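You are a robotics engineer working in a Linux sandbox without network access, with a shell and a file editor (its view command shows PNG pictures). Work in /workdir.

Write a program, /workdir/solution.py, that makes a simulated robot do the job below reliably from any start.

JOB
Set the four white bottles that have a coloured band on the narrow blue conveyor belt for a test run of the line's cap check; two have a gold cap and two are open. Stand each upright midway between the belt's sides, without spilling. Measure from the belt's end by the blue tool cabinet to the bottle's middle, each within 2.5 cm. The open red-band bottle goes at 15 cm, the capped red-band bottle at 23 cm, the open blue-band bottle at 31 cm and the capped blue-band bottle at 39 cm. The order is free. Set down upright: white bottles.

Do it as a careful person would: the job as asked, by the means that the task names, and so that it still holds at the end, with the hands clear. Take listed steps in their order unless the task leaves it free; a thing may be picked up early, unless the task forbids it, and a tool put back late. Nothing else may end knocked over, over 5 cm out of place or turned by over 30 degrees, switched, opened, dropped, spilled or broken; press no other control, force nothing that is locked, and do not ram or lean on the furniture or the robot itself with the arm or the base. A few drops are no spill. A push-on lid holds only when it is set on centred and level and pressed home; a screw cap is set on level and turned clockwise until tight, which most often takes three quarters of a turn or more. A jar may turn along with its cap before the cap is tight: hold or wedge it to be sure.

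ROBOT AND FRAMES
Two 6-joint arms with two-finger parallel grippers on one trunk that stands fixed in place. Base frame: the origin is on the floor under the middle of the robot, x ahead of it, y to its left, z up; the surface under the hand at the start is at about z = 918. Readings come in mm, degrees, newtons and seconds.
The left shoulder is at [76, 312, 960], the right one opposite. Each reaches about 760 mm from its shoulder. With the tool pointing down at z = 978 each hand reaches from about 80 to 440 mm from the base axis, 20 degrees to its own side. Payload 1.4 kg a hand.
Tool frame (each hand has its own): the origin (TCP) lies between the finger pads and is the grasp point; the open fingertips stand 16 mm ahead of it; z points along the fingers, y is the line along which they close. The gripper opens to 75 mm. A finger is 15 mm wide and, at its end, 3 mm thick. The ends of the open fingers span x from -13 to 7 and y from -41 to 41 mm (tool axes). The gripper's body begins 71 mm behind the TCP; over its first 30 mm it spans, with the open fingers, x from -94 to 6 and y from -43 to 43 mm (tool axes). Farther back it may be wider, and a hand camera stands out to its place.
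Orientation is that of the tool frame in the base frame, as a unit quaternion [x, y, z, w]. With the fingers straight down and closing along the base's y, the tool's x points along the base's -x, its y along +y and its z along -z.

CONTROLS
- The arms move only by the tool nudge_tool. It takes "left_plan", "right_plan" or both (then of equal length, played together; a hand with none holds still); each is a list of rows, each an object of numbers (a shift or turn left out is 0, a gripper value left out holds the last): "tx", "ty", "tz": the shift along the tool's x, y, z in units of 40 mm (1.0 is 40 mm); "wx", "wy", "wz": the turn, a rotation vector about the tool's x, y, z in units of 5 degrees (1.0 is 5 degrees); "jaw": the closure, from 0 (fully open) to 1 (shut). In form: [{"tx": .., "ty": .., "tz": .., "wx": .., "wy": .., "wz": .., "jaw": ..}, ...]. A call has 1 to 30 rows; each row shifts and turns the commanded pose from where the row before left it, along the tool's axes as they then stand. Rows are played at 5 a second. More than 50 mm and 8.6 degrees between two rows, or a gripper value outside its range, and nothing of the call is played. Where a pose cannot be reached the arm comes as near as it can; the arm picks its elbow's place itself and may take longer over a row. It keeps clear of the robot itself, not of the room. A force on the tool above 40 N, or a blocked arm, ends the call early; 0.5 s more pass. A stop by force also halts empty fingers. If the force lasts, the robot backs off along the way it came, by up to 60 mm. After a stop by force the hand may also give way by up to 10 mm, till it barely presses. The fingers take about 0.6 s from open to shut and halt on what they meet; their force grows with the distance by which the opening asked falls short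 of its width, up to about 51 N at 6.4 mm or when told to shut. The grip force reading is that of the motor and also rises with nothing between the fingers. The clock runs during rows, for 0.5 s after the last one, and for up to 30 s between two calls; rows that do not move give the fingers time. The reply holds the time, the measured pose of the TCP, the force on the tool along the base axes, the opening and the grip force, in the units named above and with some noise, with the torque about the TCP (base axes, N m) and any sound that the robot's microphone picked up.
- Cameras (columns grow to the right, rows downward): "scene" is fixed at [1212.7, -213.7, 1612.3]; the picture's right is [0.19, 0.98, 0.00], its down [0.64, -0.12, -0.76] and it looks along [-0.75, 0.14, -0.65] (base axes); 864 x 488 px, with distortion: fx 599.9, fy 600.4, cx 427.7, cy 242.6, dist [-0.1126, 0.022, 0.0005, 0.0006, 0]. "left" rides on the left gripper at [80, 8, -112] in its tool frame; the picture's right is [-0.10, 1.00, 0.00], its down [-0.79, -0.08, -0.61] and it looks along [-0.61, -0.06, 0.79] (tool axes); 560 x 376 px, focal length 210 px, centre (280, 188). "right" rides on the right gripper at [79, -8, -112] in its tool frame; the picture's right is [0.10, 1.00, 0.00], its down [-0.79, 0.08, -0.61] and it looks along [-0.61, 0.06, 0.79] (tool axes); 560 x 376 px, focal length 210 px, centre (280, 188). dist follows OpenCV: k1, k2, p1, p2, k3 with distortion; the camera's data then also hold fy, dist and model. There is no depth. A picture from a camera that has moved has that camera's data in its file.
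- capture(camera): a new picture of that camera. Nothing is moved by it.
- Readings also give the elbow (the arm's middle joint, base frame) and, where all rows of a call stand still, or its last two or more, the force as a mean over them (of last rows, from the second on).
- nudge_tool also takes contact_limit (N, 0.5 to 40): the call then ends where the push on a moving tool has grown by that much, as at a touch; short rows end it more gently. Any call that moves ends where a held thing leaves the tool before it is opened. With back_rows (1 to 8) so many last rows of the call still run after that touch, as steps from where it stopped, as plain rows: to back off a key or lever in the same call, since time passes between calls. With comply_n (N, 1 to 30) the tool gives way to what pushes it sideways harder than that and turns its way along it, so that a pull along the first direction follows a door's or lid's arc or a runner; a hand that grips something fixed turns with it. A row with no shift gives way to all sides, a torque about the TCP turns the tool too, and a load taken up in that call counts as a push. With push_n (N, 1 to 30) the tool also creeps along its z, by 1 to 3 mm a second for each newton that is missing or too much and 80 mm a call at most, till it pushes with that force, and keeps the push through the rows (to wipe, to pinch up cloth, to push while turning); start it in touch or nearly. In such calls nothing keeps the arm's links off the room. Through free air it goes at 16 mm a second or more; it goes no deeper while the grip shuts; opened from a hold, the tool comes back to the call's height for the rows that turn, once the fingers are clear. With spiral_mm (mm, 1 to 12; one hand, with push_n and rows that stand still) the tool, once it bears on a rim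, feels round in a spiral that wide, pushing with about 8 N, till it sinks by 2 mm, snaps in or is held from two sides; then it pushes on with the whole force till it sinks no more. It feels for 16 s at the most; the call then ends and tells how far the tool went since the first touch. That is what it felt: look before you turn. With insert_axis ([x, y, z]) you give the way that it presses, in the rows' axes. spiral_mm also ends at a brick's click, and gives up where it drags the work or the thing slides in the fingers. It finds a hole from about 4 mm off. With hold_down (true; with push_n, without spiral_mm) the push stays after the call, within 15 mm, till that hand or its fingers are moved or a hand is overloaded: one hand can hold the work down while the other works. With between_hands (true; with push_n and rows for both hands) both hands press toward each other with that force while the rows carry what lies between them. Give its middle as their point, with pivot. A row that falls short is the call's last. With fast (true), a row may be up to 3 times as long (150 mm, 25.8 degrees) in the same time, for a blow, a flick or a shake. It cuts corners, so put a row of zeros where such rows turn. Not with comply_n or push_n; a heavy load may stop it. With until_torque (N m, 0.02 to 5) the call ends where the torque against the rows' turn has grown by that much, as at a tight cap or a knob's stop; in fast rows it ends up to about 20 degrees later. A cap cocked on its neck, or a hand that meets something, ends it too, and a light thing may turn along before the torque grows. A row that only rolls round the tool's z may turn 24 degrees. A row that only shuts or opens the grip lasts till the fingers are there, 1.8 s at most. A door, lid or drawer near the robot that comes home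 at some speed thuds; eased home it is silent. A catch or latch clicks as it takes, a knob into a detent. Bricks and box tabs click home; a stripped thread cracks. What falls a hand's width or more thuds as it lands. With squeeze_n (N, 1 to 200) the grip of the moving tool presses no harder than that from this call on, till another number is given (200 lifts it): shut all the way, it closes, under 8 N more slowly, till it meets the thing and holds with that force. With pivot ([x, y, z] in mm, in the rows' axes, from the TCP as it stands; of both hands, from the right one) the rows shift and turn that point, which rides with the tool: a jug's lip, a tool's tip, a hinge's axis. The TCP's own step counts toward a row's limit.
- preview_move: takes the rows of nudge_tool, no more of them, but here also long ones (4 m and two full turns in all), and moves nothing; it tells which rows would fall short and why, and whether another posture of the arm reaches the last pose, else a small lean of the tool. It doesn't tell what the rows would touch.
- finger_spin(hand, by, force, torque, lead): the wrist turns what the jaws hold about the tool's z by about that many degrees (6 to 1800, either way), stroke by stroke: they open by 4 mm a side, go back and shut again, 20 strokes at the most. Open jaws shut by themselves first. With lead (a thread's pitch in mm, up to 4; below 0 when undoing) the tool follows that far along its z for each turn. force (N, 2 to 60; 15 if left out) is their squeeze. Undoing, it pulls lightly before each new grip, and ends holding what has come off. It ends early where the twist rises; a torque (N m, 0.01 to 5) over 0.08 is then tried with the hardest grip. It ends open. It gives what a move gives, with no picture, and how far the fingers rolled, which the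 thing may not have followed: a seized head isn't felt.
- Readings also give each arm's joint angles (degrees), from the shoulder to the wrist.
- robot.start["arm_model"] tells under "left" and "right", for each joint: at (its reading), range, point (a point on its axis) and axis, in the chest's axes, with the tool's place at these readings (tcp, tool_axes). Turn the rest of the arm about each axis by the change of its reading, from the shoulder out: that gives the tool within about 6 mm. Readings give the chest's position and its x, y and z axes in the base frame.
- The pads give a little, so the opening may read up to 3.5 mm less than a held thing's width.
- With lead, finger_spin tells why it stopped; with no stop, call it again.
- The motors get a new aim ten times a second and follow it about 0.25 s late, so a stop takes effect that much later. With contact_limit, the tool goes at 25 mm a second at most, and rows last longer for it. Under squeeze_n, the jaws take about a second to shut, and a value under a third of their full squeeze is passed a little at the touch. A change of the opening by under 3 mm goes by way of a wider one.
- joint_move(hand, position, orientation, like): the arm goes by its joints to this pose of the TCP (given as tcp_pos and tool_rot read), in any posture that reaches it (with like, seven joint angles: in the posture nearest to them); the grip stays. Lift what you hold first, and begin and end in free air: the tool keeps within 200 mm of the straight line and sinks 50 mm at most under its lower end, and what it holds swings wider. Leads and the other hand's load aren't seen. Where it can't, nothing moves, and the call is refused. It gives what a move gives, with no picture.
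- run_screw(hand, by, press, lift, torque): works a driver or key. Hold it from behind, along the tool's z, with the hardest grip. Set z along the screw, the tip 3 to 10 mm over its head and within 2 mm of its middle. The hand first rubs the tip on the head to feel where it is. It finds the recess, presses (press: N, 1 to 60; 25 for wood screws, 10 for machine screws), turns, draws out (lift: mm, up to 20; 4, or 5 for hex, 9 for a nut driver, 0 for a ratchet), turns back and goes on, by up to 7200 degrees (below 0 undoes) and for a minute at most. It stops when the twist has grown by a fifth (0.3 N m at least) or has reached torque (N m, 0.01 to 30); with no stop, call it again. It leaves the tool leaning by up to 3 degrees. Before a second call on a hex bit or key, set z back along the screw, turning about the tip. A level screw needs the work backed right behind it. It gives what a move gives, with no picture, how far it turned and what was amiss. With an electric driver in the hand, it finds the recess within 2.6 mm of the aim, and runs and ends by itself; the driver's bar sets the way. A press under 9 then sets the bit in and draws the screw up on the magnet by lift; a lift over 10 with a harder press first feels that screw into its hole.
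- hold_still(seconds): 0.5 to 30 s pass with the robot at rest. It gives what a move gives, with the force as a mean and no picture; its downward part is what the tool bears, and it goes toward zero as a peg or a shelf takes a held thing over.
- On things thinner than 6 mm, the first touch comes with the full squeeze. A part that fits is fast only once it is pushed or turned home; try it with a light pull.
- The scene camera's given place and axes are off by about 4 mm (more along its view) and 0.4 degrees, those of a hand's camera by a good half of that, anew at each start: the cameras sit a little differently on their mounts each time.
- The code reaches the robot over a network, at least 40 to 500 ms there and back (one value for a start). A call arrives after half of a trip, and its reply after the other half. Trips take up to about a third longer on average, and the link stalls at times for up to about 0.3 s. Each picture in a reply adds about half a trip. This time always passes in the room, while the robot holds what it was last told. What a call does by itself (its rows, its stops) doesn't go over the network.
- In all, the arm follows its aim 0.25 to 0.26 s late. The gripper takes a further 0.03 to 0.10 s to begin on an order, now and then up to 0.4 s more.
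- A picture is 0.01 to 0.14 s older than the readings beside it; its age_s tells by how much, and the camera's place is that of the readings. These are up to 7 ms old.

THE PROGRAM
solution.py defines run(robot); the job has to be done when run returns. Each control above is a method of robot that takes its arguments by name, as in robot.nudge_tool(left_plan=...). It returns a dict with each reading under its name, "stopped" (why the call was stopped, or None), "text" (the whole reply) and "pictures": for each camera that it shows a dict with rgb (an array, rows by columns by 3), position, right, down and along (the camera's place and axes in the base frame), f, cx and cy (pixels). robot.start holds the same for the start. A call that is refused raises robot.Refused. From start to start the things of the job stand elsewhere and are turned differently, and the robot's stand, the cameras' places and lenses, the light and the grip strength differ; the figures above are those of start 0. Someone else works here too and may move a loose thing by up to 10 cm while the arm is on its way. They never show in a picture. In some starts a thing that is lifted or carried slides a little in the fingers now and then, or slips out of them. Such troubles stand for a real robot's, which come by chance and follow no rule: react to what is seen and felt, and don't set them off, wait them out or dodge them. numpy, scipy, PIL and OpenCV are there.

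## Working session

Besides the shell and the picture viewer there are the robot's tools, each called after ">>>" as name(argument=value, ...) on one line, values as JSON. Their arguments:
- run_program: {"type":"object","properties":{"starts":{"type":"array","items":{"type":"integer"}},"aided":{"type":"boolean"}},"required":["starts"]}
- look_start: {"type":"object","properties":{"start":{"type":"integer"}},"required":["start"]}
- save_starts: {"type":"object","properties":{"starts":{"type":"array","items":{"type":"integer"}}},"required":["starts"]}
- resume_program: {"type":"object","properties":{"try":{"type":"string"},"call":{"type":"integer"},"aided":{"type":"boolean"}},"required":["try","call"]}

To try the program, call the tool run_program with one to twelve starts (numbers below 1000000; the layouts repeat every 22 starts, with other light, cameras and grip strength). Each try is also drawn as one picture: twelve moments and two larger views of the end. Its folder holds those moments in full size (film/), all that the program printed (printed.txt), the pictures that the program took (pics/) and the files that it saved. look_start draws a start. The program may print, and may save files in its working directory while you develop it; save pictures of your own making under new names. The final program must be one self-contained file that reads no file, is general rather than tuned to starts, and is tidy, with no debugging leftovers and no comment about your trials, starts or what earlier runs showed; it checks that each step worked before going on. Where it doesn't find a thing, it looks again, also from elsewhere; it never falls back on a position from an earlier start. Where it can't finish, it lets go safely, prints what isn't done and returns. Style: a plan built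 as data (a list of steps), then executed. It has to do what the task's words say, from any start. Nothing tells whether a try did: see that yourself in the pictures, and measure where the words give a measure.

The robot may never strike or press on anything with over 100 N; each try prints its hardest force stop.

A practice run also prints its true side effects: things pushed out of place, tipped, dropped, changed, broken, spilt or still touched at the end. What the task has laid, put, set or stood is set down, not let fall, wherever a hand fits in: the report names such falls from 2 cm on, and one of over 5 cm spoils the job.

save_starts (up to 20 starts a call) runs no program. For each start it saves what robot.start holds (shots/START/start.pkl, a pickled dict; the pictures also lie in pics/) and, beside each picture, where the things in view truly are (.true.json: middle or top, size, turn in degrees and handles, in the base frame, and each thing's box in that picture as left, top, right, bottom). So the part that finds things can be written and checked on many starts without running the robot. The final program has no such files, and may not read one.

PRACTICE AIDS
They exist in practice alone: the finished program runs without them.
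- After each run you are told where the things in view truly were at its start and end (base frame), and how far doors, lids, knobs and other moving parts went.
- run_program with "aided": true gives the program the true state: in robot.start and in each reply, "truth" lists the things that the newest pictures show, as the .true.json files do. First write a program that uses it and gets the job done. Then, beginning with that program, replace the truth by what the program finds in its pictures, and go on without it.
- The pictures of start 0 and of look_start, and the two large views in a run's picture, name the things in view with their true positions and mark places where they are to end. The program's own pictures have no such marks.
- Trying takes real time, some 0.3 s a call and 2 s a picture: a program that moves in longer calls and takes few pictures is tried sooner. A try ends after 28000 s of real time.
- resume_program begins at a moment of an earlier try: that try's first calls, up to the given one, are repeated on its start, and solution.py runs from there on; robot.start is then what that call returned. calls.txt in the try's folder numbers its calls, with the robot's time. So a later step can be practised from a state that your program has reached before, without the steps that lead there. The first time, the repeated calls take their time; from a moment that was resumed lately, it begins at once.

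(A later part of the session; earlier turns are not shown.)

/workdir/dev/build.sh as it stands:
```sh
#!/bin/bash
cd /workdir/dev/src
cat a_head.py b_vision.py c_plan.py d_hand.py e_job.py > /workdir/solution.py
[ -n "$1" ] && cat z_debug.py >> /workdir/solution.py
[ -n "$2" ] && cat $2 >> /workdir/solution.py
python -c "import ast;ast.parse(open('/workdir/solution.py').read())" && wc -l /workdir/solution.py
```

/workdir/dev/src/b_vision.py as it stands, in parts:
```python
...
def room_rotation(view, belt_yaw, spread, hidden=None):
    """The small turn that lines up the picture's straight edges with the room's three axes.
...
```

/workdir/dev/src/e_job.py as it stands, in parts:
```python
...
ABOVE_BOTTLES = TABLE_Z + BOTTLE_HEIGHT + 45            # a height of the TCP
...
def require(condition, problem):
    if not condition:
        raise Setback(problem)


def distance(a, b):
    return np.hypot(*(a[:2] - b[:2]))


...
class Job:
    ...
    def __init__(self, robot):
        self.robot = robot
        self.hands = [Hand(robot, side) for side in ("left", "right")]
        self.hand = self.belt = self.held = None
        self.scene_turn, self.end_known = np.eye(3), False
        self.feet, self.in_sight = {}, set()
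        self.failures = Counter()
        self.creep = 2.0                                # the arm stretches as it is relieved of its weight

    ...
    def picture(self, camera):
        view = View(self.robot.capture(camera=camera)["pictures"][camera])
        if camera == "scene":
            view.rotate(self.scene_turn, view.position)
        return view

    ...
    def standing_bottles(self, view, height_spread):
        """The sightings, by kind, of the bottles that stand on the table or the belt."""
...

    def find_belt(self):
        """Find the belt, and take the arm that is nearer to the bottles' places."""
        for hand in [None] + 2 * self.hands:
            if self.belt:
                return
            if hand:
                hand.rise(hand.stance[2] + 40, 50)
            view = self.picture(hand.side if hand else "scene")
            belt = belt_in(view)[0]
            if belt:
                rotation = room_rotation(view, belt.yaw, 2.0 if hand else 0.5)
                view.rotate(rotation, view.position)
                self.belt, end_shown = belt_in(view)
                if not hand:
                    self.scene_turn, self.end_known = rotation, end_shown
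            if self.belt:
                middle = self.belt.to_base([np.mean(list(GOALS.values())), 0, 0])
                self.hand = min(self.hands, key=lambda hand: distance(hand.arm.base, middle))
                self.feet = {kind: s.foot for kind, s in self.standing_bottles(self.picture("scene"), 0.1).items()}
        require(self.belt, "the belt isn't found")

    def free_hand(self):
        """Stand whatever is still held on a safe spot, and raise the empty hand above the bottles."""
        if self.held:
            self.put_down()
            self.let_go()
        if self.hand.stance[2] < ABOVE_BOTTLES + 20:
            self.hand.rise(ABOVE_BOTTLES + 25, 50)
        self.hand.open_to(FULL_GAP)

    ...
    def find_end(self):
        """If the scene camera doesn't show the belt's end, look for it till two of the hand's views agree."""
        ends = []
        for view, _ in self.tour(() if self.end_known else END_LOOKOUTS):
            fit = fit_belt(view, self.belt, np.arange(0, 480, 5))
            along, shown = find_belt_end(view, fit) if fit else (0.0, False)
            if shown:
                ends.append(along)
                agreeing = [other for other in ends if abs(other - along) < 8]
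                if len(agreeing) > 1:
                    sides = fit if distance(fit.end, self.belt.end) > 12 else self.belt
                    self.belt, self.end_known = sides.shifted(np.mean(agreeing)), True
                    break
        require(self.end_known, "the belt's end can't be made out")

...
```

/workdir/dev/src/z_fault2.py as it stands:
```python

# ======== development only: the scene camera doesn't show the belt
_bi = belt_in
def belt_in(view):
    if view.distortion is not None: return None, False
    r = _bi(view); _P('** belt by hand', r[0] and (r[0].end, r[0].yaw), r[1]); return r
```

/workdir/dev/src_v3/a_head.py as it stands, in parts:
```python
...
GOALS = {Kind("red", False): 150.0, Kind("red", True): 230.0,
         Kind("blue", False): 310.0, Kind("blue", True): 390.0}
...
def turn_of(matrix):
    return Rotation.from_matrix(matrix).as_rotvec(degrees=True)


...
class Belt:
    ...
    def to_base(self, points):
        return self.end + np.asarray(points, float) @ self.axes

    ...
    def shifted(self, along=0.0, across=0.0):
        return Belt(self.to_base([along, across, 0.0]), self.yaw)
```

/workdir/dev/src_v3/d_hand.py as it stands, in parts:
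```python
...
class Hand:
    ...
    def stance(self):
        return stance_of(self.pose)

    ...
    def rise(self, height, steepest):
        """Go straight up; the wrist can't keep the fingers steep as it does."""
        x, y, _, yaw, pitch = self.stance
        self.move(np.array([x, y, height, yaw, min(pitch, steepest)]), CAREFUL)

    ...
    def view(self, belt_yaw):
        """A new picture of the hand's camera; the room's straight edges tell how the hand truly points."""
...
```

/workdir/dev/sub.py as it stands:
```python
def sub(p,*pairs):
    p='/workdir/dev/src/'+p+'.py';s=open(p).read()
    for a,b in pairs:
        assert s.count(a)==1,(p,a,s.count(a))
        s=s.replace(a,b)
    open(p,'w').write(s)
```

```bash
cd /workdir; python - <<'E'
import sys,re;sys.path.insert(0,'dev')
from sub import sub
s=open('dev/src/e_job.py').read()
a=s.index('    def find_belt(self):'); b=s.index('    def free_hand(self):')
new='''    def sight_belt(self, hand):
        """Look for the belt with the scene camera and, failing that, with the camera of this hand, if any."""
        scene = self.picture("scene")
        in_scene = belt_in(scene)[0]
        rough = in_scene or (hand and belt_in(self.picture(hand.side))[0])
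        if rough:
            yaw = rough.yaw
            if not in_scene:                            # the scene camera knows its heading better than a hand
                yaw -= turn_of(room_rotation(scene, yaw, 4.0))[2]
            self.scene_turn = room_rotation(scene, yaw, 0.5) @ self.scene_turn
            self.belt, end_shown = belt_in(self.picture("scene") if in_scene else hand.view(yaw))
            self.end_known = bool(in_scene and end_shown)

    def find_belt(self):
        """Find the belt, if need be with the hands raised, and take the arm that is nearer to the bottles' places."""
        if self.belt:
            return
        for hand in [None] + 2 * self.hands:
            if hand:
                hand.rise(min(hand.stance[2] + 40, ABOVE_BOTTLES + 80), 50)
            self.sight_belt(hand)
            if self.belt:
                break
        require(self.belt, "the belt isn't found")
        middle = self.belt.to_base([np.mean(list(GOALS.values())), 0, 0])
        self.hand = min(self.hands, key=lambda hand: distance(hand.arm.base, middle))
        self.feet = {kind: s.foot for kind, s in self.standing_bottles(self.picture("scene"), 0.1).items()}

'''
open('dev/src/e_job.py','w').write(s[:a]+new+s[b:])
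E
dev/build.sh dbg z_fault2.py
```

```text
1397 /workdir/solution.py
```

```bash
cd /workdir; python - <<'E'
import sys,re;sys.path.insert(0,'dev')
from sub import sub
sub('e_job',("""        if self.belt:
            return
        for hand in [None] + 2 * self.hands:""","""        if self.hand:
            return
        for hand in [None] + 2 * self.hands:"""))
E
dev/build.sh dbg z_fault2.py
```

```text
1397 /workdir/solution.py
```

>>> run_program(starts=[0,5], aided=true)

```text
start 0: the program ran to its end; ended at 401 s after 255 calls; force stops 0; side effects: none; picture: runs/018_start0/film.png
truly, at the start (base frame, mm): sample bottle middle [496.0, -382.0, 964.0], turned -10.0 degrees; belt's tail end top [680.0, -190.0, 920.0], turned -180.0 degrees; sample bottle middle [352.0, -215.0, 964.0], turned 12.0 degrees; reject bottle middle [394.0, -157.0, 964.0], turned -108.0 degrees; reject bottle middle [545.0, -108.0, 964.0], turned -119.0 degrees; stop gate middle [622.0, -356.0, 981.0], turned to 0.0 degrees (shut 0.0, open 90.0); gold cap middle [352.0, -215.0, 1007.0], turned 12.0 degrees; gold cap middle [394.0, -157.0, 1007.0], turned -108.0 degrees; inspection lamp switch middle [500.0, -462.0, 951.0], turned to 0.0 degrees (shut 0.0, open 90.0); speed dial middle [805.0, -325.0, 986.0], turned to 45.0 degrees (shut 0.0, open 90.0); direction switch middle [805.0, -235.0, 986.0], turned to 0.0 degrees (shut 0.0, open 90.0); microfibre cloth middle [549.0, 599.0, 893.0]; white carton middle [790.0, -530.0, 938.0], turned 177.0 degrees; stop button middle [893.0, -270.0, 982.0], slid to -0.0 (shut 0.0, open 4.0); jog button middle [893.0, -205.0, 982.0], slid to -0.0 (shut 0.0, open 4.0); counter reset button middle [893.0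, -140.0, 982.0], slid to -0.0 (shut 0.0, open 4.0)
truly, at the end (base frame, mm): sample bottle middle [681.0, -198.0, 966.0], turned 23.0 degrees; belt's tail end top [680.0, -190.0, 920.0], turned -180.0 degrees; sample bottle middle [677.0, -278.0, 966.0], turned -56.0 degrees; reject bottle middle [682.0, -120.0, 966.0], turned -110.0 degrees; reject bottle middle [680.0, -40.0, 966.0], turned -82.0 degrees; microfibre cloth middle [549.0, 599.0, 893.0]; inspection lamp switch middle [500.0, -462.0, 951.0], turned to 0.0 degrees (shut 0.0, open 90.0); stop gate middle [622.0, -356.0, 981.0], turned to 0.0 degrees (shut 0.0, open 90.0)
truly, parts that move: stop gate turns from 0 (shut) to 90 (open) degrees: 0 at the start, 0 to 0 on the way, 0 at the end; inspection lamp switch turns from 0 (shut) to 90 (open) degrees: 0 at the start, 0 to 0 on the way, 0 at the end; speed dial turns from 0 (shut) to 90 (open) degrees: 45 at the start, 45 to 45 on the way, 45 at the end; direction switch turns from 0 (shut) to 90 (open) degrees: 0 at the start, 0 to 0 on the way, 0 at the end; stop button slides from 0 (shut) to 4 (open) mm: -0 at the start, -0 to -0 on the way, -0 at the end; jog button slides from 0 (shut) to 4 (open) mm: -0 at the start, -0 to -0 on the way, -0 at the end; counter reset button slides from 0 (shut) to 4 (open) mm: -0 at the start, -0 to -0 on the way, -0 at the end; main switch turns from 0 (shut) to 90 (open) degrees: 90 at the start, 90 to 90 on the way, 90 at the end
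Done: the open red-band bottle at 15 cm.
Done: the capped red-band bottle at 23 cm.
Done: the open blue-band bottle at 31 cm.
Done: the capped blue-band bottle at 39 cm.
calls 255 cpu 89

start 5: the program ran to its end; ended at 2908 s after 1719 calls; force stops 0; side effects: none; picture: runs/018_start5/film.png
truly, at the start (base frame, mm): sample bottle middle [337.0, -585.0, 964.0], turned 95.0 degrees; belt's tail end top [559.0, -615.0, 920.0], turned 135.0 degrees; sample bottle middle [431.0, -407.0, 964.0], turned 89.0 degrees; reject bottle middle [396.0, -274.0, 964.0], turned -51.0 degrees; reject bottle middle [502.0, -358.0, 964.0], turned -8.0 degrees; gold cap middle [431.0, -407.0, 1007.0], turned 89.0 degrees; inspection lamp switch middle [239.0, -680.0, 951.0], turned to 0.0 degrees (shut 0.0, open 90.0); gold cap middle [396.0, -274.0, 1007.0], turned -51.0 degrees; stop gate middle [400.0, -692.0, 981.0], turned to 0.0 degrees (shut 0.0, open 90.0)
truly, at the end (base frame, mm): sample bottle middle [549.0, -624.0, 966.0], turned 102.0 degrees; belt's tail end top [559.0, -615.0, 920.0], turned 135.0 degrees; sample bottle middle [494.0, -681.0, 966.0], turned 42.0 degrees; reject bottle middle [606.0, -569.0, 966.0], turned -83.0 degrees; reject bottle middle [661.0, -509.0, 966.0], turned -45.0 degrees; inspection lamp switch middle [239.0, -680.0, 951.0], turned to 0.0 degrees (shut 0.0, open 90.0); stop gate middle [400.0, -692.0, 981.0], turned to 0.0 degrees (shut 0.0, open 90.0); gold cap middle [606.0, -569.0, 1009.0], turned -83.0 degrees; gold cap middle [494.0, -681.0, 1009.0], turned 42.0 degrees
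truly, parts that move: inspection lamp switch turns from 0 (shut) to 90 (open) degrees: 0 at the start, 0 to 0 on the way, 0 at the end; stop gate turns from 0 (shut) to 90 (open) degrees: 0 at the start, 0 to 0 on the way, 0 at the end; direction switch turns from 0 (shut) to 90 (open) degrees: 0 at the start, 0 to 0 on the way, 0 at the end; main switch turns from 0 (shut) to 90 (open) degrees: 90 at the start, 90 to 90 on the way, 90 at the end; speed dial turns from 0 (shut) to 90 (open) degrees: 45 at the start, 45 to 45 on the way, 45 at the end; counter reset button slides from 0 (shut) to 4 (open) mm: -0 at the start, -0 to -0 on the way, -0 at the end; carton belt switch turns from 0 (shut) to 90 (open) degrees: 0 at the start, 0 to 0 on the way, 0 at the end; jog button slides from 0 (shut) to 4 (open) mm: -0 at the start, -0 to -0 on the way, -0 at the end
Looking again, as the capped red-band bottle stands off its place.
Looking again, as the open red-band bottle stands off its place.
Looking again, as the open red-band bottle stands off its place.
Looking again, as the capped blue-band bottle stands off its place.
Looking again, as the capped red-band bottle stands off its place.
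Looking again, as the open red-band bottle stands off its place.
Looking again, as the capped red-band bottle stands off its place.
Looking again, as the open blue-band bottle stands off its place.
Looking again, as the open red-band bottle stands off its place.
NOT DONE: the open red-band bottle at 15 cm.
Done: the capped red-band bottle at 23 cm.
Done: the open blue-band bottle at 31 cm.
Done: the capped blue-band bottle at 39 cm.
calls 1719 cpu 338
```

```bash
cd /workdir; head -44 runs/018_start5/trace.txt | grep -v ^drive | cut -c1-260; echo ...; grep -n -B16 "SETBACK" runs/018_start5/trace.txt | grep -v drive| cut -c1-280 | head -34
```

```text
== find_belt
** belt by hand None False
  end -464.2 True [ 901.4 -437.7]
  fit_belt 7.6 [ 896.8 -431.6] -141.44
  end 6.9 True [ 891.4 -435.9]
** belt by hand (array([ 891.4, -435.9,    0. ]), np.float64(-141.43996269472467)) True
view #8 twist [-1.3  3.1 -1.1] offset [0. 0. 0.]
  end -234.2 True [ 756.8 -425.5]
  fit_belt -6.2 [ 761.2 -429.9] -135.01
  end -5.2 True [ 764.9 -426.2]
** belt by hand (array([ 764.9, -426.2,    0. ]), np.float64(-135.012342480043)) True
standing_bottles S ro [130.1 230.1 918. ] q0.9 g0.0 d0.1 e[-18.4   8.1   0.3] | rc [146.2 363.8 918. ] q0.9 g1.0 d0.1 e[-18.    7.4   0.3] | bo [407.6 185.8 918. ] q1.0 g0.0 d0.1 e[-18.1   7.6   0.3] | bc [214.9 246.  918. ] q0.9 g1.0 d0.1 e[-18.5   8.5   0.3]
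== free_hand
== find_bottles
view #14 twist [ 1.1  2.7 -2.7] offset [0. 0. 0.]
standing_bottles S ro [130.2 230.1 918. ] q0.9 g0.0 d0.1 e[-18.4   8.1   0.3] | rc [146.2 363.8 918. ] q0.9 g1.0 d0.1 e[-18.    7.4   0.3] | bo [407.7 185.8 918. ] q1.0 g0.0 d0.1 e[-18.1   7.6   0.3] | bc [215. 246. 918.] q0.9 g1.0 d0.1 e[-18.5   8.5   0.3]
standing_bottles H rc [149.  358.2 919.2] q1.0 g1.0 d1.2 e[-15.1   1.8   1.5] | ro [131.6 221.8 918.9] q1.0 g0.0 d1.5 e[-17.   -0.3   1.2] | bc [218.4 238.9 919.5] q1.0 g1.0 d1.5 e[-15.1   1.4   1.8] | bo [413.3 178.  919.1] q0.9 g0.0 d1.2 e[-12.5  -0.2   1.4]
locate [ 3.3 -6.9  1.2] of [ 2.9 -5.6  1.2] [ 1.4 -8.3  0.9] [ 3.4 -7.1  1.5] [ 5.6 -7.8  1.1]
== find_end
view #19 twist [ 1.3  3.1 -2.4] offset [ 2.6 -7.2  1.2]
standing_bottles S ro [130.1 230.1 918. ] q0.9 g0.0 d0.1 e[-18.4   8.1   0.3] | rc [146.2 363.8 918. ] q0.9 g1.0 d0.1 e[-17.9   7.4   0.3] | bo [407.7 185.8 918. ] q1.0 g0.0 d0.1 e[-18.1   7.6   0.3] | bc [215. 246. 918.] q0.9 g1.0 d0.1 e[-18.5   8.5   0.3]
standing_bottles H ro [132.8 232.5 919. ] q0.8 g0.0 d0.9 e[-15.7  10.5   1.3]
locate [1.5 1.3 0.7] of [2.7 2.4 1. ]
  fit_belt 6.8 [ 760.1 -421.4] -135.01
  end -22.4 True [ 776.  -405.6]
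view #23 twist [ 1.3  3.2 -2.3] offset [ 0.5 -7.3  1.8]
standing_bottles S ro [130.1 230.1 918. ] q0.9 g0.0 d0.1 e[-18.5   8.1   0.3] | rc [146.2 363.8 918. ] q0.9 g1.0 d0.1 e[-17.9   7.4   0.3] | bo [407.7 185.8 918. ] q1.0 g0.0 d0.1 e[-18.1   7.6   0.3] | bc [215. 246. 918.] q0.9 g1.0 d0.1 e[-18.5   8.4   0.3]
standing_bottles H ro [129.8 232.  918.2] q0.9 g0.0 d1.1 e[-18.8  10.    0.5]
locate [-0.2  1.   0.1] of [-0.3  1.9  0.2]
  fit_belt 7.4 [ 759.7 -421. ] -135.01
  end -24.0 True [ 776.7 -404. ]
== approach bc (59, 2) [ 440.8 -404.7  977.   -15.4   40. ] [ 507.5 -686.   979.   -70.7   40. ] [388.   0. 920.]
...
698-view #407 twist [ 1.5  3.3 -3.4] offset [-11.7  -9.1  12.9]
699-check_grip foot_t [58.7 -0.3 20.8] h 62.1 pitch 24.0 axis [-1.1  0.8] at [228.7   2.5 921.5] e[ 4.5 -1.1  0.8] tilt2
700-standing_bottles S ro [149.9   9.2 920. ] q1.0 g0.0 d0.1 e[4.8 8.5 0.3]
701-standing_bottles H ro [148.9   1.1 921.1] q1.0 g0.1 d0.0 e[3.9 0.4 1.4] | bo [310.2   1.4 921.1] q0.9 g0.8 d0.0 e[5.3 0.7 1.4]
702-correct [-0.7 -7.   1.1]
703-locate [-0.7 -7.   1.1] of [-1.  -8.1  1.1] [-0.7 -8.1  1.1]
704-correct [ 0.   0.  -0.4]
705-  fit_belt 7.5 [ 776.  -404.5] -135.01
706-correct [0.  7.5 0. ]
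707-== release
709-view #411 twist [ 1.5  3.1 -3.4] offset [-11.6  -8.3  13.5]
710-standing_bottles S ro [149.9   9.1 920. ] q1.0 g0.0 d0.1 e[4.9 8.4 0.3] | rc [228.7  10.3 920. ] q0.8 g1.0 d0.1 e[4.5 8.2 0.3]
711-standing_bottles H ro [148.    0.7 919.2] q1.0 g0.0 d0.1 e[ 2.9  0.  -0.5] | rc [228.    1.8 919.1] q1.0 g1.0 d0.1 e[ 3.7 -0.3 -0.6] | bo [309.3   1.2 919.2] q0.8 g0.0 d0.1 e[ 4.4  0.5 -0.5] | bc [389.9   2.2 919.2] q0.7 g1.0 d0.1 e[ 5.9  0.1 -0.5]
712-locate [-1.2 -7.3 -0.8] of [-1.9 -8.4 -0.8] [-0.7 -8.5 -0.9] [-1.6 -7.2 -0.8] [-1.  -8.1 -0.8]
713:!! SETBACK the capped red-band bottle stands off its place
--
806-view #470 twist [ 1.7  2.7 -4.2] offset [-10.3  -8.7  11.4]
807-check_grip foot_t [77.   0.3 36.3] h 85.1 pitch 24.7 axis [-0.9 -0.1] at [148.7   0.9 921.1] e[ 5.1 -1.2  0.4] tilt1
808-standing_bottles S 
809-standing_bottles H rc [229.9   1.3 920.9] q1.0 g1.0 d0.1 e[ 5.7 -0.8  1.2]
810-correct [ 0.6 -7.8  0.9]
811-locate [ 0.6 -7.8  0.9] of [ 0.7 -9.4  0.9] [ 0.8 -8.9  0. ]H
812-correct [ 0.   0.  -0.4]
813-  fit_belt 7.2 [ 776.2 -404.7] -135.01
814-correct [-0.   7.2  0. ]
815-== release
817-view #474 twist [ 1.8  2.5 -4.2] offset [-10.3  -9.6  11.8]
818-standing_bottles S ro [148.6   9.7 920. ] q0.9 g0.0 d0.1 e[5.6 8.3 0.3] | rc [228.7  10.4 920. ] q0.8 g1.0 d0.1 e[4.4 8.2 0.3]
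819-standing_bottles H ro [146.1   2.2 918.9] q1.0 g0.0 d0.1 e[ 3.2  0.8 -0.8] | rc [227.3   2.8 918.9] q0.9 g1.0 d0.1 e[ 3.1  0.7 -0.8] | bo [308.3   2.2 919. ] q0.8 g0.0 d0.1 e[ 3.5  1.5 -0.7]
820-locate [-1.7 -6.4 -1.1] of [-2.4 -7.5 -1.1] [-1.3 -7.6 -1.1] [-2.3 -7.3 -1. ]
821:!! SETBACK the open red-band bottle stands off its place
--
916-view #533 twist [ 1.8  2.6 -4. ] offset [-11.9  -9.3  11.9]
917-check_grip foot_t [78.9  0.2 33.9] h 85.8 pitch 24.4 axis [-1.  -0.2] at [148.5   1.8 922.7] e[ 2.7 -1.  -0. ] tilt1
```

```bash
cd /workdir; python - <<'E'
import sys,re;sys.path.insert(0,'dev')
from sub import sub
sub('e_job',
("""        self.scene_turn, self.end_known = np.eye(3), False
""","""        self.scene_turn = np.eye(3)
        self.sides_known = self.end_known = False       # of the belt, among the scene camera's places
"""),
("""            self.end_known = bool(in_scene and end_shown)
""","""            self.sides_known, self.end_known = bool(in_scene), bool(in_scene and end_shown)
"""),
("""                    sides = fit if distance(fit.end, self.belt.end) > 12 else self.belt
                    self.belt, self.end_known = sides.shifted(np.mean(agreeing)), True
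""","""                    self.belt = (self.belt if self.sides_known else fit).shifted(np.mean(agreeing))
                    self.sides_known = self.end_known = True
"""))
E
dev/build.sh dbg z_fault2.py; grep -l "== find_end" runs/0{09,10,11,12,13,14,15,16}*/trace.txt | while read f; do awk -v f=$f '/== find_end/{p=1;next} /^==/{p=0} p&&/fit_belt/{print f,$0}' $f; done
```

```text
1398 /workdir/solution.py
runs/009_start29/trace.txt   fit_belt -2.4 [681.6  56.6] -90.26
runs/009_start29/trace.txt   fit_belt -2.4 [681.5  56.6] -90.26
runs/010_start29/trace.txt   fit_belt -2.0 [681.2  56.6] -90.26
runs/010_start29/trace.txt   fit_belt -2.0 [681.2  56.6] -90.26grep: runs/012*/trace.txt: No such file or directory
grep: runs/013*/trace.txt: No such file or directory
grep: runs/014*/trace.txt: No such file or directory
```

>>> run_program(starts=[5], aided=true)

```text
start 5: the program ran to its end; ended at 494 s after 286 calls; force stops 0; side effects: none; picture: runs/019_start5/film.png
truly, at the start (base frame, mm): sample bottle middle [337.0, -585.0, 964.0], turned 95.0 degrees; belt's tail end top [559.0, -615.0, 920.0], turned 135.0 degrees; sample bottle middle [431.0, -407.0, 964.0], turned 89.0 degrees; reject bottle middle [396.0, -274.0, 964.0], turned -51.0 degrees; reject bottle middle [502.0, -358.0, 964.0], turned -8.0 degrees; gold cap middle [431.0, -407.0, 1007.0], turned 89.0 degrees; inspection lamp switch middle [239.0, -680.0, 951.0], turned to 0.0 degrees (shut 0.0, open 90.0); gold cap middle [396.0, -274.0, 1007.0], turned -51.0 degrees; stop gate middle [400.0, -692.0, 981.0], turned to 0.0 degrees (shut 0.0, open 90.0)
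truly, at the end (base frame, mm): sample bottle middle [548.0, -621.0, 966.0], turned 95.0 degrees; belt's tail end top [559.0, -615.0, 920.0], turned 135.0 degrees; sample bottle middle [497.0, -680.0, 966.0], turned 34.0 degrees; reject bottle middle [603.0, -569.0, 966.0], turned -51.0 degrees; reject bottle middle [667.0, -509.0, 966.0], turned -28.0 degrees; inspection lamp switch middle [239.0, -680.0, 951.0], turned to 0.0 degrees (shut 0.0, open 90.0); stop gate middle [400.0, -692.0, 981.0], turned to 0.0 degrees (shut 0.0, open 90.0); gold cap middle [497.0, -680.0, 1009.0], turned 34.0 degrees; gold cap middle [603.0, -569.0, 1009.0], turned -51.0 degrees
truly, parts that move: inspection lamp switch turns from 0 (shut) to 90 (open) degrees: 0 at the start, 0 to 0 on the way, 0 at the end; stop gate turns from 0 (shut) to 90 (open) degrees: 0 at the start, 0 to 0 on the way, 0 at the end; direction switch turns from 0 (shut) to 90 (open) degrees: 0 at the start, 0 to 0 on the way, 0 at the end; main switch turns from 0 (shut) to 90 (open) degrees: 90 at the start, 90 to 90 on the way, 90 at the end; speed dial turns from 0 (shut) to 90 (open) degrees: 45 at the start, 45 to 45 on the way, 45 at the end; counter reset button slides from 0 (shut) to 4 (open) mm: -0 at the start, -0 to -0 on the way, -0 at the end; carton belt switch turns from 0 (shut) to 90 (open) degrees: 0 at the start, 0 to 0 on the way, 0 at the end; jog button slides from 0 (shut) to 4 (open) mm: -0 at the start, -0 to -0 on the way, -0 at the end
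Done: the open red-band bottle at 15 cm.
Done: the capped red-band bottle at 23 cm.
Done: the open blue-band bottle at 31 cm.
Done: the capped blue-band bottle at 39 cm.
calls 286 cpu 75
```

```bash
cd /workdir; dev/build.sh dbg
```

```text
1392 /workdir/solution.py
```

>>> run_program(starts=[129,116,113,121,123,117])

```text
start 129: the program ran to its end; ended at 446 s after 254 calls; force stops 0; side effects: none; picture: runs/020_start129/film.png
truly, at the start (base frame, mm): sample bottle middle [484.0, -311.0, 964.0], turned -133.0 degrees; belt's tail end top [730.0, -140.0, 920.0], turned -180.0 degrees; sample bottle middle [431.0, -221.0, 964.0], turned -126.0 degrees; reject bottle middle [381.0, -154.0, 964.0], turned -106.0 degrees; reject bottle middle [479.0, 15.0, 964.0], turned 108.0 degrees; gold cap middle [431.0, -221.0, 1007.0], turned -126.0 degrees; inspection lamp switch middle [550.0, -412.0, 951.0], turned to 0.0 degrees (shut 0.0, open 90.0); gold cap middle [381.0, -154.0, 1007.0], turned -106.0 degrees; tester hood middle [513.0, -770.0, 1046.0], turned to -0.0 degrees (shut 0.0, open 95.0)
truly, at the end (base frame, mm): sample bottle middle [727.0, -156.0, 966.0], turned -112.0 degrees; belt's tail end top [730.0, -140.0, 920.0], turned -180.0 degrees; sample bottle middle [729.0, -238.0, 966.0], turned -164.0 degrees; reject bottle middle [731.0, -78.0, 966.0], turned -113.0 degrees; reject bottle middle [730.0, 1.0, 966.0], turned 95.0 degrees; inspection lamp switch middle [550.0, -412.0, 951.0], turned to 0.0 degrees (shut 0.0, open 90.0)
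truly, parts that move: inspection lamp switch turns from 0 (shut) to 90 (open) degrees: 0 at the start, 0 to 0 on the way, 0 at the end; tester hood turns from 0 (shut) to 95 (open) degrees: -0 at the start, -0 to -0 on the way, -0 at the end; stop gate turns from 0 (shut) to 90 (open) degrees: 0 at the start, 0 to 0 on the way, 0 at the end; main switch turns from 0 (shut) to 90 (open) degrees: 90 at the start, 90 to 90 on the way, 90 at the end; direction switch turns from 0 (shut) to 90 (open) degrees: 0 at the start, 0 to 0 on the way, 0 at the end; emergency stop slides from 0 (shut) to 8 (open) mm: 0 at the start, 0 to 0 on the way, 0 at the end; carton belt switch turns from 0 (shut) to 90 (open) degrees: 0 at the start, 0 to 0 on the way, 0 at the end; counter reset button slides from 0 (shut) to 4 (open) mm: -0 at the start, -0 to -0 on the way, -0 at the end
Done: the open red-band bottle at 15 cm.
Done: the capped red-band bottle at 23 cm.
Done: the open blue-band bottle at 31 cm.
Done: the capped blue-band bottle at 39 cm.
calls 254 cpu 46

start 116: the program ran to its end; ended at 507 s after 265 calls; force stops 0; side effects: none; picture: runs/020_start116/film.png
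truly, at the start (base frame, mm): sample bottle middle [380.0, -456.0, 964.0], turned -111.0 degrees; belt's tail end top [629.0, -544.0, 920.0], turned 135.0 degrees; sample bottle middle [343.0, -374.0, 964.0], turned -138.0 degrees; reject bottle middle [499.0, -250.0, 964.0], turned 11.0 degrees; reject bottle middle [555.0, -281.0, 964.0], turned 136.0 degrees; gold cap middle [499.0, -250.0, 1007.0], turned 11.0 degrees; gold cap middle [343.0, -374.0, 1007.0], turned -138.0 degrees; stop gate middle [471.0, -621.0, 981.0], turned to 0.0 degrees (shut 0.0, open 90.0); inspection lamp switch middle [310.0, -610.0, 951.0], turned to 0.0 degrees (shut 0.0, open 90.0); direction switch middle [686.0, -665.0, 986.0], turned to 0.0 degrees (shut 0.0, open 90.0); main switch middle [880.0, -470.0, 985.0], turned to 90.0 degrees (shut 0.0, open 90.0); speed dial middle [622.0, -728.0, 986.0], turned to 45.0 degrees (shut 0.0, open 90.0)
truly, at the end (base frame, mm): sample bottle middle [623.0, -553.0, 966.0], turned -121.0 degrees; belt's tail end top [629.0, -544.0, 920.0], turned 135.0 degrees; sample bottle middle [563.0, -608.0, 966.0], turned -166.0 degrees; reject bottle middle [674.0, -495.0, 966.0], turned 18.0 degrees; reject bottle middle [736.0, -440.0, 966.0], turned 97.0 degrees; inspection lamp switch middle [310.0, -610.0, 951.0], turned to 0.0 degrees (shut 0.0, open 90.0); stop gate middle [471.0, -621.0, 981.0], turned to 0.0 degrees (shut 0.0, open 90.0); gold cap middle [563.0, -608.0, 1009.0], turned -166.0 degrees
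truly, parts that move: stop gate turns from 0 (shut) to 90 (open) degrees: 0 at the start, 0 to 0 on the way, 0 at the end; inspection lamp switch turns from 0 (shut) to 90 (open) degrees: 0 at the start, 0 to 0 on the way, 0 at the end; direction switch turns from 0 (shut) to 90 (open) degrees: 0 at the start, 0 to 0 on the way, 0 at the end; main switch turns from 0 (shut) to 90 (open) degrees: 90 at the start, 90 to 90 on the way, 90 at the end; speed dial turns from 0 (shut) to 90 (open) degrees: 45 at the start, 45 to 45 on the way, 45 at the end; jog button slides from 0 (shut) to 4 (open) mm: -0 at the start, -0 to -0 on the way, -0 at the end; counter reset button slides from 0 (shut) to 4 (open) mm: -0 at the start, -0 to -0 on the way, -0 at the end; stop button slides from 0 (shut) to 4 (open) mm: -0 at the start, -0 to -0 on the way, -0 at the end
Looking again, as the move was stopped (stopped in row 10 (right hand): the held thing left the tool; the commanded pose is now the measured one).
Done: the open red-band bottle at 15 cm.
Done: the capped red-band bottle at 23 cm.
Done: the open blue-band bottle at 31 cm.
Done: the capped blue-band bottle at 39 cm.
calls 265 cpu 58

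start 113: the program ran to its end; ended at 552 s after 325 calls; force stops 0; side effects: none; picture: runs/020_start113/film.png
truly, at the start (base frame, mm): sample bottle middle [570.0, -403.0, 964.0], turned -22.0 degrees; belt's tail end top [680.0, -290.0, 920.0], turned -180.0 degrees; sample bottle middle [402.0, -269.0, 964.0], turned -52.0 degrees; reject bottle middle [373.0, -204.0, 964.0], turned -50.0 degrees; reject bottle middle [440.0, -170.0, 964.0], turned -85.0 degrees; inspection lamp switch middle [500.0, -562.0, 951.0], turned to 0.0 degrees (shut 0.0, open 90.0); gold cap middle [402.0, -269.0, 1007.0], turned -52.0 degrees; microfibre cloth middle [549.0, 499.0, 893.0]; gold cap middle [373.0, -204.0, 1007.0], turned -50.0 degrees
truly, at the end (base frame, mm): sample bottle middle [675.0, -309.0, 966.0], turned 55.0 degrees; belt's tail end top [680.0, -290.0, 920.0], turned -180.0 degrees; sample bottle middle [680.0, -390.0, 966.0], turned -125.0 degrees; reject bottle middle [677.0, -229.0, 966.0], turned -64.0 degrees; reject bottle middle [681.0, -149.0, 966.0], turned -121.0 degrees; microfibre cloth middle [549.0, 499.0, 893.0]; inspection lamp switch middle [500.0, -562.0, 951.0], turned to 0.0 degrees (shut 0.0, open 90.0); stop gate middle [622.0, -456.0, 981.0], turned to 0.0 degrees (shut 0.0, open 90.0); gold cap middle [677.0, -229.0, 1009.0], turned -64.0 degrees
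truly, parts that move: inspection lamp switch turns from 0 (shut) to 90 (open) degrees: 0 at the start, 0 to 0 on the way, 0 at the end; stop gate turns from 0 (shut) to 90 (open) degrees: 0 at the start, 0 to 0 on the way, 0 at the end; direction switch turns from 0 (shut) to 90 (open) degrees: 0 at the start, 0 to 0 on the way, 0 at the end; speed dial turns from 0 (shut) to 90 (open) degrees: 45 at the start, 45 to 45 on the way, 45 at the end; main switch turns from 0 (shut) to 90 (open) degrees: 90 at the start, 90 to 90 on the way, 90 at the end; jog button slides from 0 (shut) to 4 (open) mm: -0 at the start, -0 to -0 on the way, -0 at the end; counter reset button slides from 0 (shut) to 4 (open) mm: -0 at the start, -0 to -0 on the way, -0 at the end; stop button slides from 0 (shut) to 4 (open) mm: -0 at the start, -0 to -0 on the way, -0 at the end
Looking again, as the open blue-band bottle has slid in the fingers.
Done: the open red-band bottle at 15 cm.
Done: the capped red-band bottle at 23 cm.
Done: the open blue-band bottle at 31 cm.
Done: the capped blue-band bottle at 39 cm.
calls 325 cpu 62

start 121: the program ran to its end; ended at 546 s after 306 calls; force stops 0; side effects: none; picture: runs/020_start121/film.png
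truly, at the start (base frame, mm): sample bottle middle [443.0, 108.0, 964.0], turned 92.0 degrees; belt's tail end top [680.0, 210.0, 920.0], turned -180.0 degrees; sample bottle middle [320.0, 222.0, 964.0], turned 129.0 degrees; reject bottle middle [384.0, 244.0, 964.0], turned 162.0 degrees; reject bottle middle [422.0, 468.0, 964.0], turned 159.0 degrees; gold cap middle [320.0, 222.0, 1007.0], turned 129.0 degrees; gold cap middle [384.0, 244.0, 1007.0], turned 162.0 degrees; tester hood middle [463.0, -420.0, 1046.0], turned to -0.0 degrees (shut 0.0, open 95.0); sample rack middle [370.0, -625.0, 933.0], turned -180.0 degrees; test button middle [575.0, -367.0, 977.0], slid to -0.0 (shut 0.0, open 4.0); lab beaker middle [550.0, -615.0, 965.0], turned -180.0 degrees; stop gate middle [622.0, 44.0, 981.0], turned to 0.0 degrees (shut 0.0, open 90.0); inspection lamp switch middle [500.0, -62.0, 951.0], turned to 0.0 degrees (shut 0.0, open 90.0); white bottle middle [677.0, -452.0, 966.0], turned 103.0 degrees; check scale middle [480.0, -820.0, 927.0], turned 90.0 degrees
truly, at the end (base frame, mm): sample bottle middle [677.0, 198.0, 966.0], turned 99.0 degrees; belt's tail end top [680.0, 210.0, 920.0], turned -180.0 degrees; sample bottle middle [682.0, 117.0, 966.0], turned 102.0 degrees; reject bottle middle [682.0, 275.0, 966.0], turned 153.0 degrees; reject bottle middle [680.0, 354.0, 966.0], turned 113.0 degrees; tester hood middle [463.0, -420.0, 1046.0], turned to -0.0 degrees (shut 0.0, open 95.0); sample rack middle [370.0, -625.0, 933.0], turned -180.0 degrees; test button middle [575.0, -367.0, 977.0], slid to -0.0 (shut 0.0, open 4.0); lab beaker middle [550.0, -615.0, 965.0], turned -180.0 degrees; check scale middle [480.0, -820.0, 927.0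], turned 90.0 degrees
truly, parts that move: tester hood turns from 0 (shut) to 95 (open) degrees: -0 at the start, -0 to -0 on the way, -0 at the end; test button slides from 0 (shut) to 4 (open) mm: -0 at the start, -0 to -0 on the way, -0 at the end; stop gate turns from 0 (shut) to 90 (open) degrees: 0 at the start, 0 to 0 on the way, 0 at the end; inspection lamp switch turns from 0 (shut) to 90 (open) degrees: 0 at the start, 0 to 0 on the way, 0 at the end; direction switch turns from 0 (shut) to 90 (open) degrees: 0 at the start, 0 to 0 on the way, 0 at the end; speed dial turns from 0 (shut) to 90 (open) degrees: 45 at the start, 45 to 45 on the way, 45 at the end; stop button slides from 0 (shut) to 4 (open) mm: -0 at the start, -0 to -0 on the way, -0 at the end; start button slides from 0 (shut) to 4 (open) mm: -0 at the start, -0 to -0 on the way, -0 at the end
Looking again, as the capped blue-band bottle has slid in the fingers.
Looking again, as the open red-band bottle has slid in the fingers.
Done: the open red-band bottle at 15 cm.
Done: the capped red-band bottle at 23 cm.
Done: the open blue-band bottle at 31 cm.
Done: the capped blue-band bottle at 39 cm.
calls 306 cpu 68

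start 123: the program ran to its end; ended at 401 s after 269 calls; force stops 0; side effects: none; picture: runs/020_start123/film.png
truly, at the start (base frame, mm): sample bottle middle [601.0, 260.0, 964.0], turned 127.0 degrees; belt's tail end top [615.0, 559.0, 920.0], turned -135.0 degrees; sample bottle middle [465.0, 221.0, 964.0], turned 3.0 degrees; reject bottle middle [375.0, 309.0, 964.0], turned 143.0 degrees; reject bottle middle [351.0, 513.0, 964.0], turned -57.0 degrees; gold cap middle [375.0, 309.0, 1007.0], turned 143.0 degrees; gold cap middle [465.0, 221.0, 1007.0], turned 3.0 degrees
truly, at the end (base frame, mm): sample bottle middle [627.0, 551.0, 966.0], turned -165.0 degrees; belt's tail end top [615.0, 559.0, 920.0], turned -135.0 degrees; sample bottle middle [674.0, 494.0, 966.0], turned 9.0 degrees; reject bottle middle [563.0, 607.0, 966.0], turned 180.0 degrees; reject bottle middle [511.0, 661.0, 966.0], turned -74.0 degrees; gold cap middle [563.0, 607.0, 1009.0], turned 180.0 degrees
truly, parts that move: inspection lamp switch turns from 0 (shut) to 90 (open) degrees: 0 at the start, 0 to 0 on the way, 0 at the end; stop gate turns from 0 (shut) to 90 (open) degrees: 0 at the start, 0 to 0 on the way, 0 at the end; direction switch turns from 0 (shut) to 90 (open) degrees: 0 at the start, 0 to 0 on the way, 0 at the end; speed dial turns from 0 (shut) to 90 (open) degrees: 45 at the start, 45 to 45 on the way, 45 at the end; main switch turns from 0 (shut) to 90 (open) degrees: 90 at the start, 90 to 90 on the way, 90 at the end; jog button slides from 0 (shut) to 4 (open) mm: -0 at the start, -0 to -0 on the way, -0 at the end; counter reset button slides from 0 (shut) to 4 (open) mm: -0 at the start, -0 to -0 on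 the way, -0 at the end; stop button slides from 0 (shut) to 4 (open) mm: -0 at the start, -0 to -0 on the way, -0 at the end
Looking again, as the capped blue-band bottle has slid in the fingers.
Done: the open red-band bottle at 15 cm.
Done: the capped red-band bottle at 23 cm.
Done: the open blue-band bottle at 31 cm.
Done: the capped blue-band bottle at 39 cm.
calls 269 cpu 50

start 117: the program ran to its end; ended at 341 s after 224 calls; force stops 0; side effects: none; picture: runs/020_start117/film.png
truly, at the start (base frame, mm): sample bottle middle [530.0, -359.0, 964.0], turned -20.0 degrees; belt's tail end top [680.0, -240.0, 920.0], turned -180.0 degrees; sample bottle middle [429.0, -251.0, 964.0], turned -169.0 degrees; reject bottle middle [325.0, -199.0, 964.0], turned 168.0 degrees; reject bottle middle [488.0, -107.0, 964.0], turned 38.0 degrees; gold cap middle [429.0, -251.0, 1007.0], turned -169.0 degrees; stop gate middle [622.0, -406.0, 981.0], turned to 0.0 degrees (shut 0.0, open 90.0); gold cap middle [325.0, -199.0, 1007.0], turned 168.0 degrees; inspection lamp switch middle [500.0, -512.0, 951.0], turned to 0.0 degrees (shut 0.0, open 90.0); direction switch middle [805.0, -285.0, 986.0], turned to 0.0 degrees (shut 0.0, open 90.0); speed dial middle [805.0, -375.0, 986.0], turned to 45.0 degrees (shut 0.0, open 90.0); microfibre cloth middle [549.0, 549.0, 893.0]; main switch middle [805.0, -10.0, 985.0], turned to 90.0 degrees (shut 0.0, open 90.0); stop button middle [893.0, -320.0, 982.0], slid to -0.0 (shut 0.0, open 4.0); jog button middle [893.0, -255.0, 982.0], slid to -0.0 (shut 0.0, open 4.0); start button middle [893.0, -385.0, 982.0], slid to -0.0 (shut 0.0, open 4.0)
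truly, at the end (base frame, mm): sample bottle middle [680.0, -249.0, 966.0], turned -15.0 degrees; belt's tail end top [680.0, -240.0, 920.0], turned -180.0 degrees; sample bottle middle [680.0, -334.0, 966.0], turned 118.0 degrees; reject bottle middle [681.0, -170.0, 966.0], turned 143.0 degrees; reject bottle middle [677.0, -96.0, 966.0], turned 58.0 degrees; microfibre cloth middle [549.0, 549.0, 893.0]; main switch middle [805.0, -10.0, 985.0], turned to 90.0 degrees (shut 0.0, open 90.0); inspection lamp switch middle [500.0, -512.0, 951.0], turned to 0.0 degrees (shut 0.0, open 90.0); stop gate middle [622.0, -406.0, 981.0], turned to 0.0 degrees (shut 0.0, open 90.0); gold cap middle [681.0, -170.0, 1009.0], turned 143.0 degrees
truly, parts that move: stop gate turns from 0 (shut) to 90 (open) degrees: 0 at the start, 0 to 0 on the way, 0 at the end; inspection lamp switch turns from 0 (shut) to 90 (open) degrees: 0 at the start, 0 to 0 on the way, 0 at the end; direction switch turns from 0 (shut) to 90 (open) degrees: 0 at the start, 0 to 0 on the way, 0 at the end; speed dial turns from 0 (shut) to 90 (open) degrees: 45 at the start, 45 to 45 on the way, 45 at the end; main switch turns from 0 (shut) to 90 (open) degrees: 90 at the start, 90 to 90 on the way, 90 at the end; stop button slides from 0 (shut) to 4 (open) mm: -0 at the start, -0 to -0 on the way, -0 at the end; jog button slides from 0 (shut) to 4 (open) mm: -0 at the start, -0 to -0 on the way, -0 at the end; start button slides from 0 (shut) to 4 (open) mm: -0 at the start, -0 to -0 on the way, -0 at the end
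Done: the open red-band bottle at 15 cm.
Done: the capped red-band bottle at 23 cm.
Done: the open blue-band bottle at 31 cm.
Done: the capped blue-band bottle at 39 cm.
calls 224 cpu 52
```

```bash
cd /workdir; for s in 116 113 121 123; do echo "#### $s"; grep -E "^== (approach|lift|carry|free_hand)|check_grip|^shut|SETBACK|STOPPED|^drive.*foot" runs/020_start$s/trace.txt | grep -B9 -A3 SETBACK | cut -c1-190; done
```

```text
#### 116
drive #118 t221.7 at [228.5  -6.7 986.9] [-17.3  37. ] lag [-2.6 -0.2 -1.8] [-0.5  0.1  0.1] gap 33.3 foot [227.2  -1.3 921.4]
drive #119 t223.6 at [228.5  -6.  986.7] [-17.3  36.6] lag [-3.3 -0.8  2. ] [-0.5 -0.3 -0. ] gap 33.3 foot [227.1  -1.  921.1]
drive #120 t225.3 at [230.5  -2.3 985.7] [-17.2  37.7] lag [-1.3  2.9 -2.8] [-0.6  0.8  0.1] gap 33.3 foot [229.6   3.8 920.2]
check_grip foot_t [55.   2.9 35.5] h 65.2 pitch 37.2 axis [ 0.3 -0.4] at [230.1   4.1 920.5]
== free_hand
== approach ro (85, 0) [ 555.3 -280.8 1003.     2.2   17.5] [ 734.5 -439.2 1005.   -41.7   17.5] [148.  -0. 920.]
shut gap 21.9
== lift
  STOPPED 151 stopped in row 10 (right hand): the held thing left the tool; the commanded pose is now the measured one
!! SETBACK the move was stopped (stopped in row 10 (right hand): the held thing left the tool; the commanded pose is now the measured one)
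== free_hand
== approach ro (85, 0) [ 553.4 -275.5 1003.     2.8   17.5] [ 734.5 -439.2 1005.   -41.7   17.5] [148.  -0. 920.]
shut gap 21.6
#### 113
shut gap 32.8
== lift
drive #225 t388.9 at [402.4 110.2 997.7] [-21.   39.1] lag [ -3.2   3.7 -12.2] [ 0.   1.9 -0.2] gap 32.8 foot [401.2 113.7 938.5]
check_grip foot_t [51.6  1.  33.4] h 61.3 pitch 36.6 axis [ 2.6 -0.4] at [399.3 116.2 936.6]
== carry
drive #228 t393.0 at [ 364.5   88.2 1002.7] [-15.5  37.9] lag [ 0.1  4.8 -7.6] [0.4 1.4 0.1] gap 32.8 foot [362.   93.1 941.4]
check_grip foot_t [51.4  0.8 33.1] h 61.0 pitch 36.7 axis [ 1.5 -0.2] at [362.2  93.5 941.8]
drive #231 t397.7 at [ 320.6   60.3 1008.7] [-8.8 36. ] lag [1.2 1.2 2.5] [ 0.2 -0.2  0.1] gap 22.4 foot [319.2  63.5 947.7]
check_grip foot_t [74.   0.1 52.7] h 90.8 pitch 35.7 axis [ 0.2 -0. ] at [319.9  61.  917.9]
!! SETBACK the open blue-band bottle has slid in the fingers
== free_hand
== approach bo (50, 3) [ 618.  -322.3  968.    -2.3   32.5] [ 678.4 -309.5  970.    -0.9   32.5] [308.   0. 920.]
shut gap 33.6
#### 121
drive #52 t91.5 at [307.4   0.9 968.8] [-9.7 35.6] lag [  1.4   3.  -18.6] [-0.   2.1  0.2] gap 32.1 foot [307.9   2.6 919.9]
check_grip foot_t [40.3 -0.9 26.6] h 48.1 pitch 37.2 axis [-1.5  0.2] at [308.    3.  920.6]
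== free_hand
== approach bc (59, 2) [327.9 219.8 977.   13.2  32.5] [687.  110.3 979.  -16.8  32.5] [388.   0. 920.]
shut gap 32.9
== lift
drive #82 t144.7 at [ 280.4  357.2 1001.1] [13.3 32.8] lag [ 0.1  0.  -4.5] [-0.1  0.3  0.4] gap 25.6 foot [280.7 360.4 942.9]
check_grip foot_t [72.9 -1.8 40.5] h 83.2 pitch 32.6 axis [0.3 0.3] at [283.4 362.2 917.9]
== carry
!! SETBACK the capped blue-band bottle has slid in the fingers
== free_hand
== approach bc (59, 2) [325.3 217.7 977.    2.7  32.5] [687.  110.3 979.  -16.8  32.5] [388.   0. 920.]
shut gap 33.1
--
== free_hand
== approach ro (50, 3) [431.4 466.  968.   24.1  32.5] [688.8 349.6 970.  -25.3  32.5] [148.   0. 920.]
shut gap 32.6
== lift
drive #219 t388.9 at [ 33.2 257.5 985.6] [24.4 34.9] lag [  1.8   3.3 -15.7] [-0.5  2.3  0.3] gap 32.6 foot [ 36.  263.  935.6]
check_grip foot_t [45.1 -0.8 22.8] h 50.3 pitch 32.0 axis [3.  0.8] at [ 36.8 263.7 935.6]
== carry
drive #222 t393.5 at [ 79.7 215.4 998.7] [14.9 32.7] lag [ 1.4  4.1 -2.9] [-0.6  0.5 -0.5] gap 20.1 foot [ 82.3 220.  948.5]
check_grip foot_t [74.5  0.4 35. ] h 81.7 pitch 32.1 axis [ 0.7 -0.5] at [ 82.6 225.6 917.1]
!! SETBACK the open red-band bottle has slid in the fingers
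== free_hand
== approach ro (50, 3) [465.  417.8 968.   16.2  32.5] [688.8 349.6 970.  -25.3  32.5] [148.   0. 920.]
shut gap 32.5
#### 123
shut gap 33.4
== lift
drive #139 t208.0 at [429.  346.9 994.1] [-10.2  34.9] lag [ -4.7   3.2 -16.2] [-0.2  2.7  0.3] gap 33.4 foot [423.4 350.4 934.1]
check_grip foot_t [53.4 -2.1 28.7] h 60.5 pitch 31.5 axis [ 3.5 -0.5] at [424.3 352.7 933.9]
== carry
drive #142 t212.2 at [ 395.3  284.  1000.8] [-6.9 33.7] lag [ -5.1   7.4 -10.1] [ 0.   2.2 -0.2] gap 33.4 foot [392.4 289.6 940.5]
check_grip foot_t [53.6 -1.7 28.8] h 60.7 pitch 31.4 axis [2.2 0.7] at [392.7 289.7 940.3]
drive #145 t216.1 at [ 367.2  210.9 1005.5] [-3.6 32. ] lag [-0.8  5.9 -0.2] [ 0.1  0.6 -0.7] gap 25.3 foot [365.6 215.1 944.8]
check_grip foot_t [82.3 -2.  35.3] h 88.5 pitch 32.1 axis [-0.2  1.4] at [359.6 222.7 917.1]
!! SETBACK the capped blue-band bottle has slid in the fingers
== free_hand
== approach bc (59, 2) [505.  359.7 977.    7.6  35. ] [680.7 499.4 979.   11.8  35. ] [388.   0. 920.]
shut gap 32.7
```

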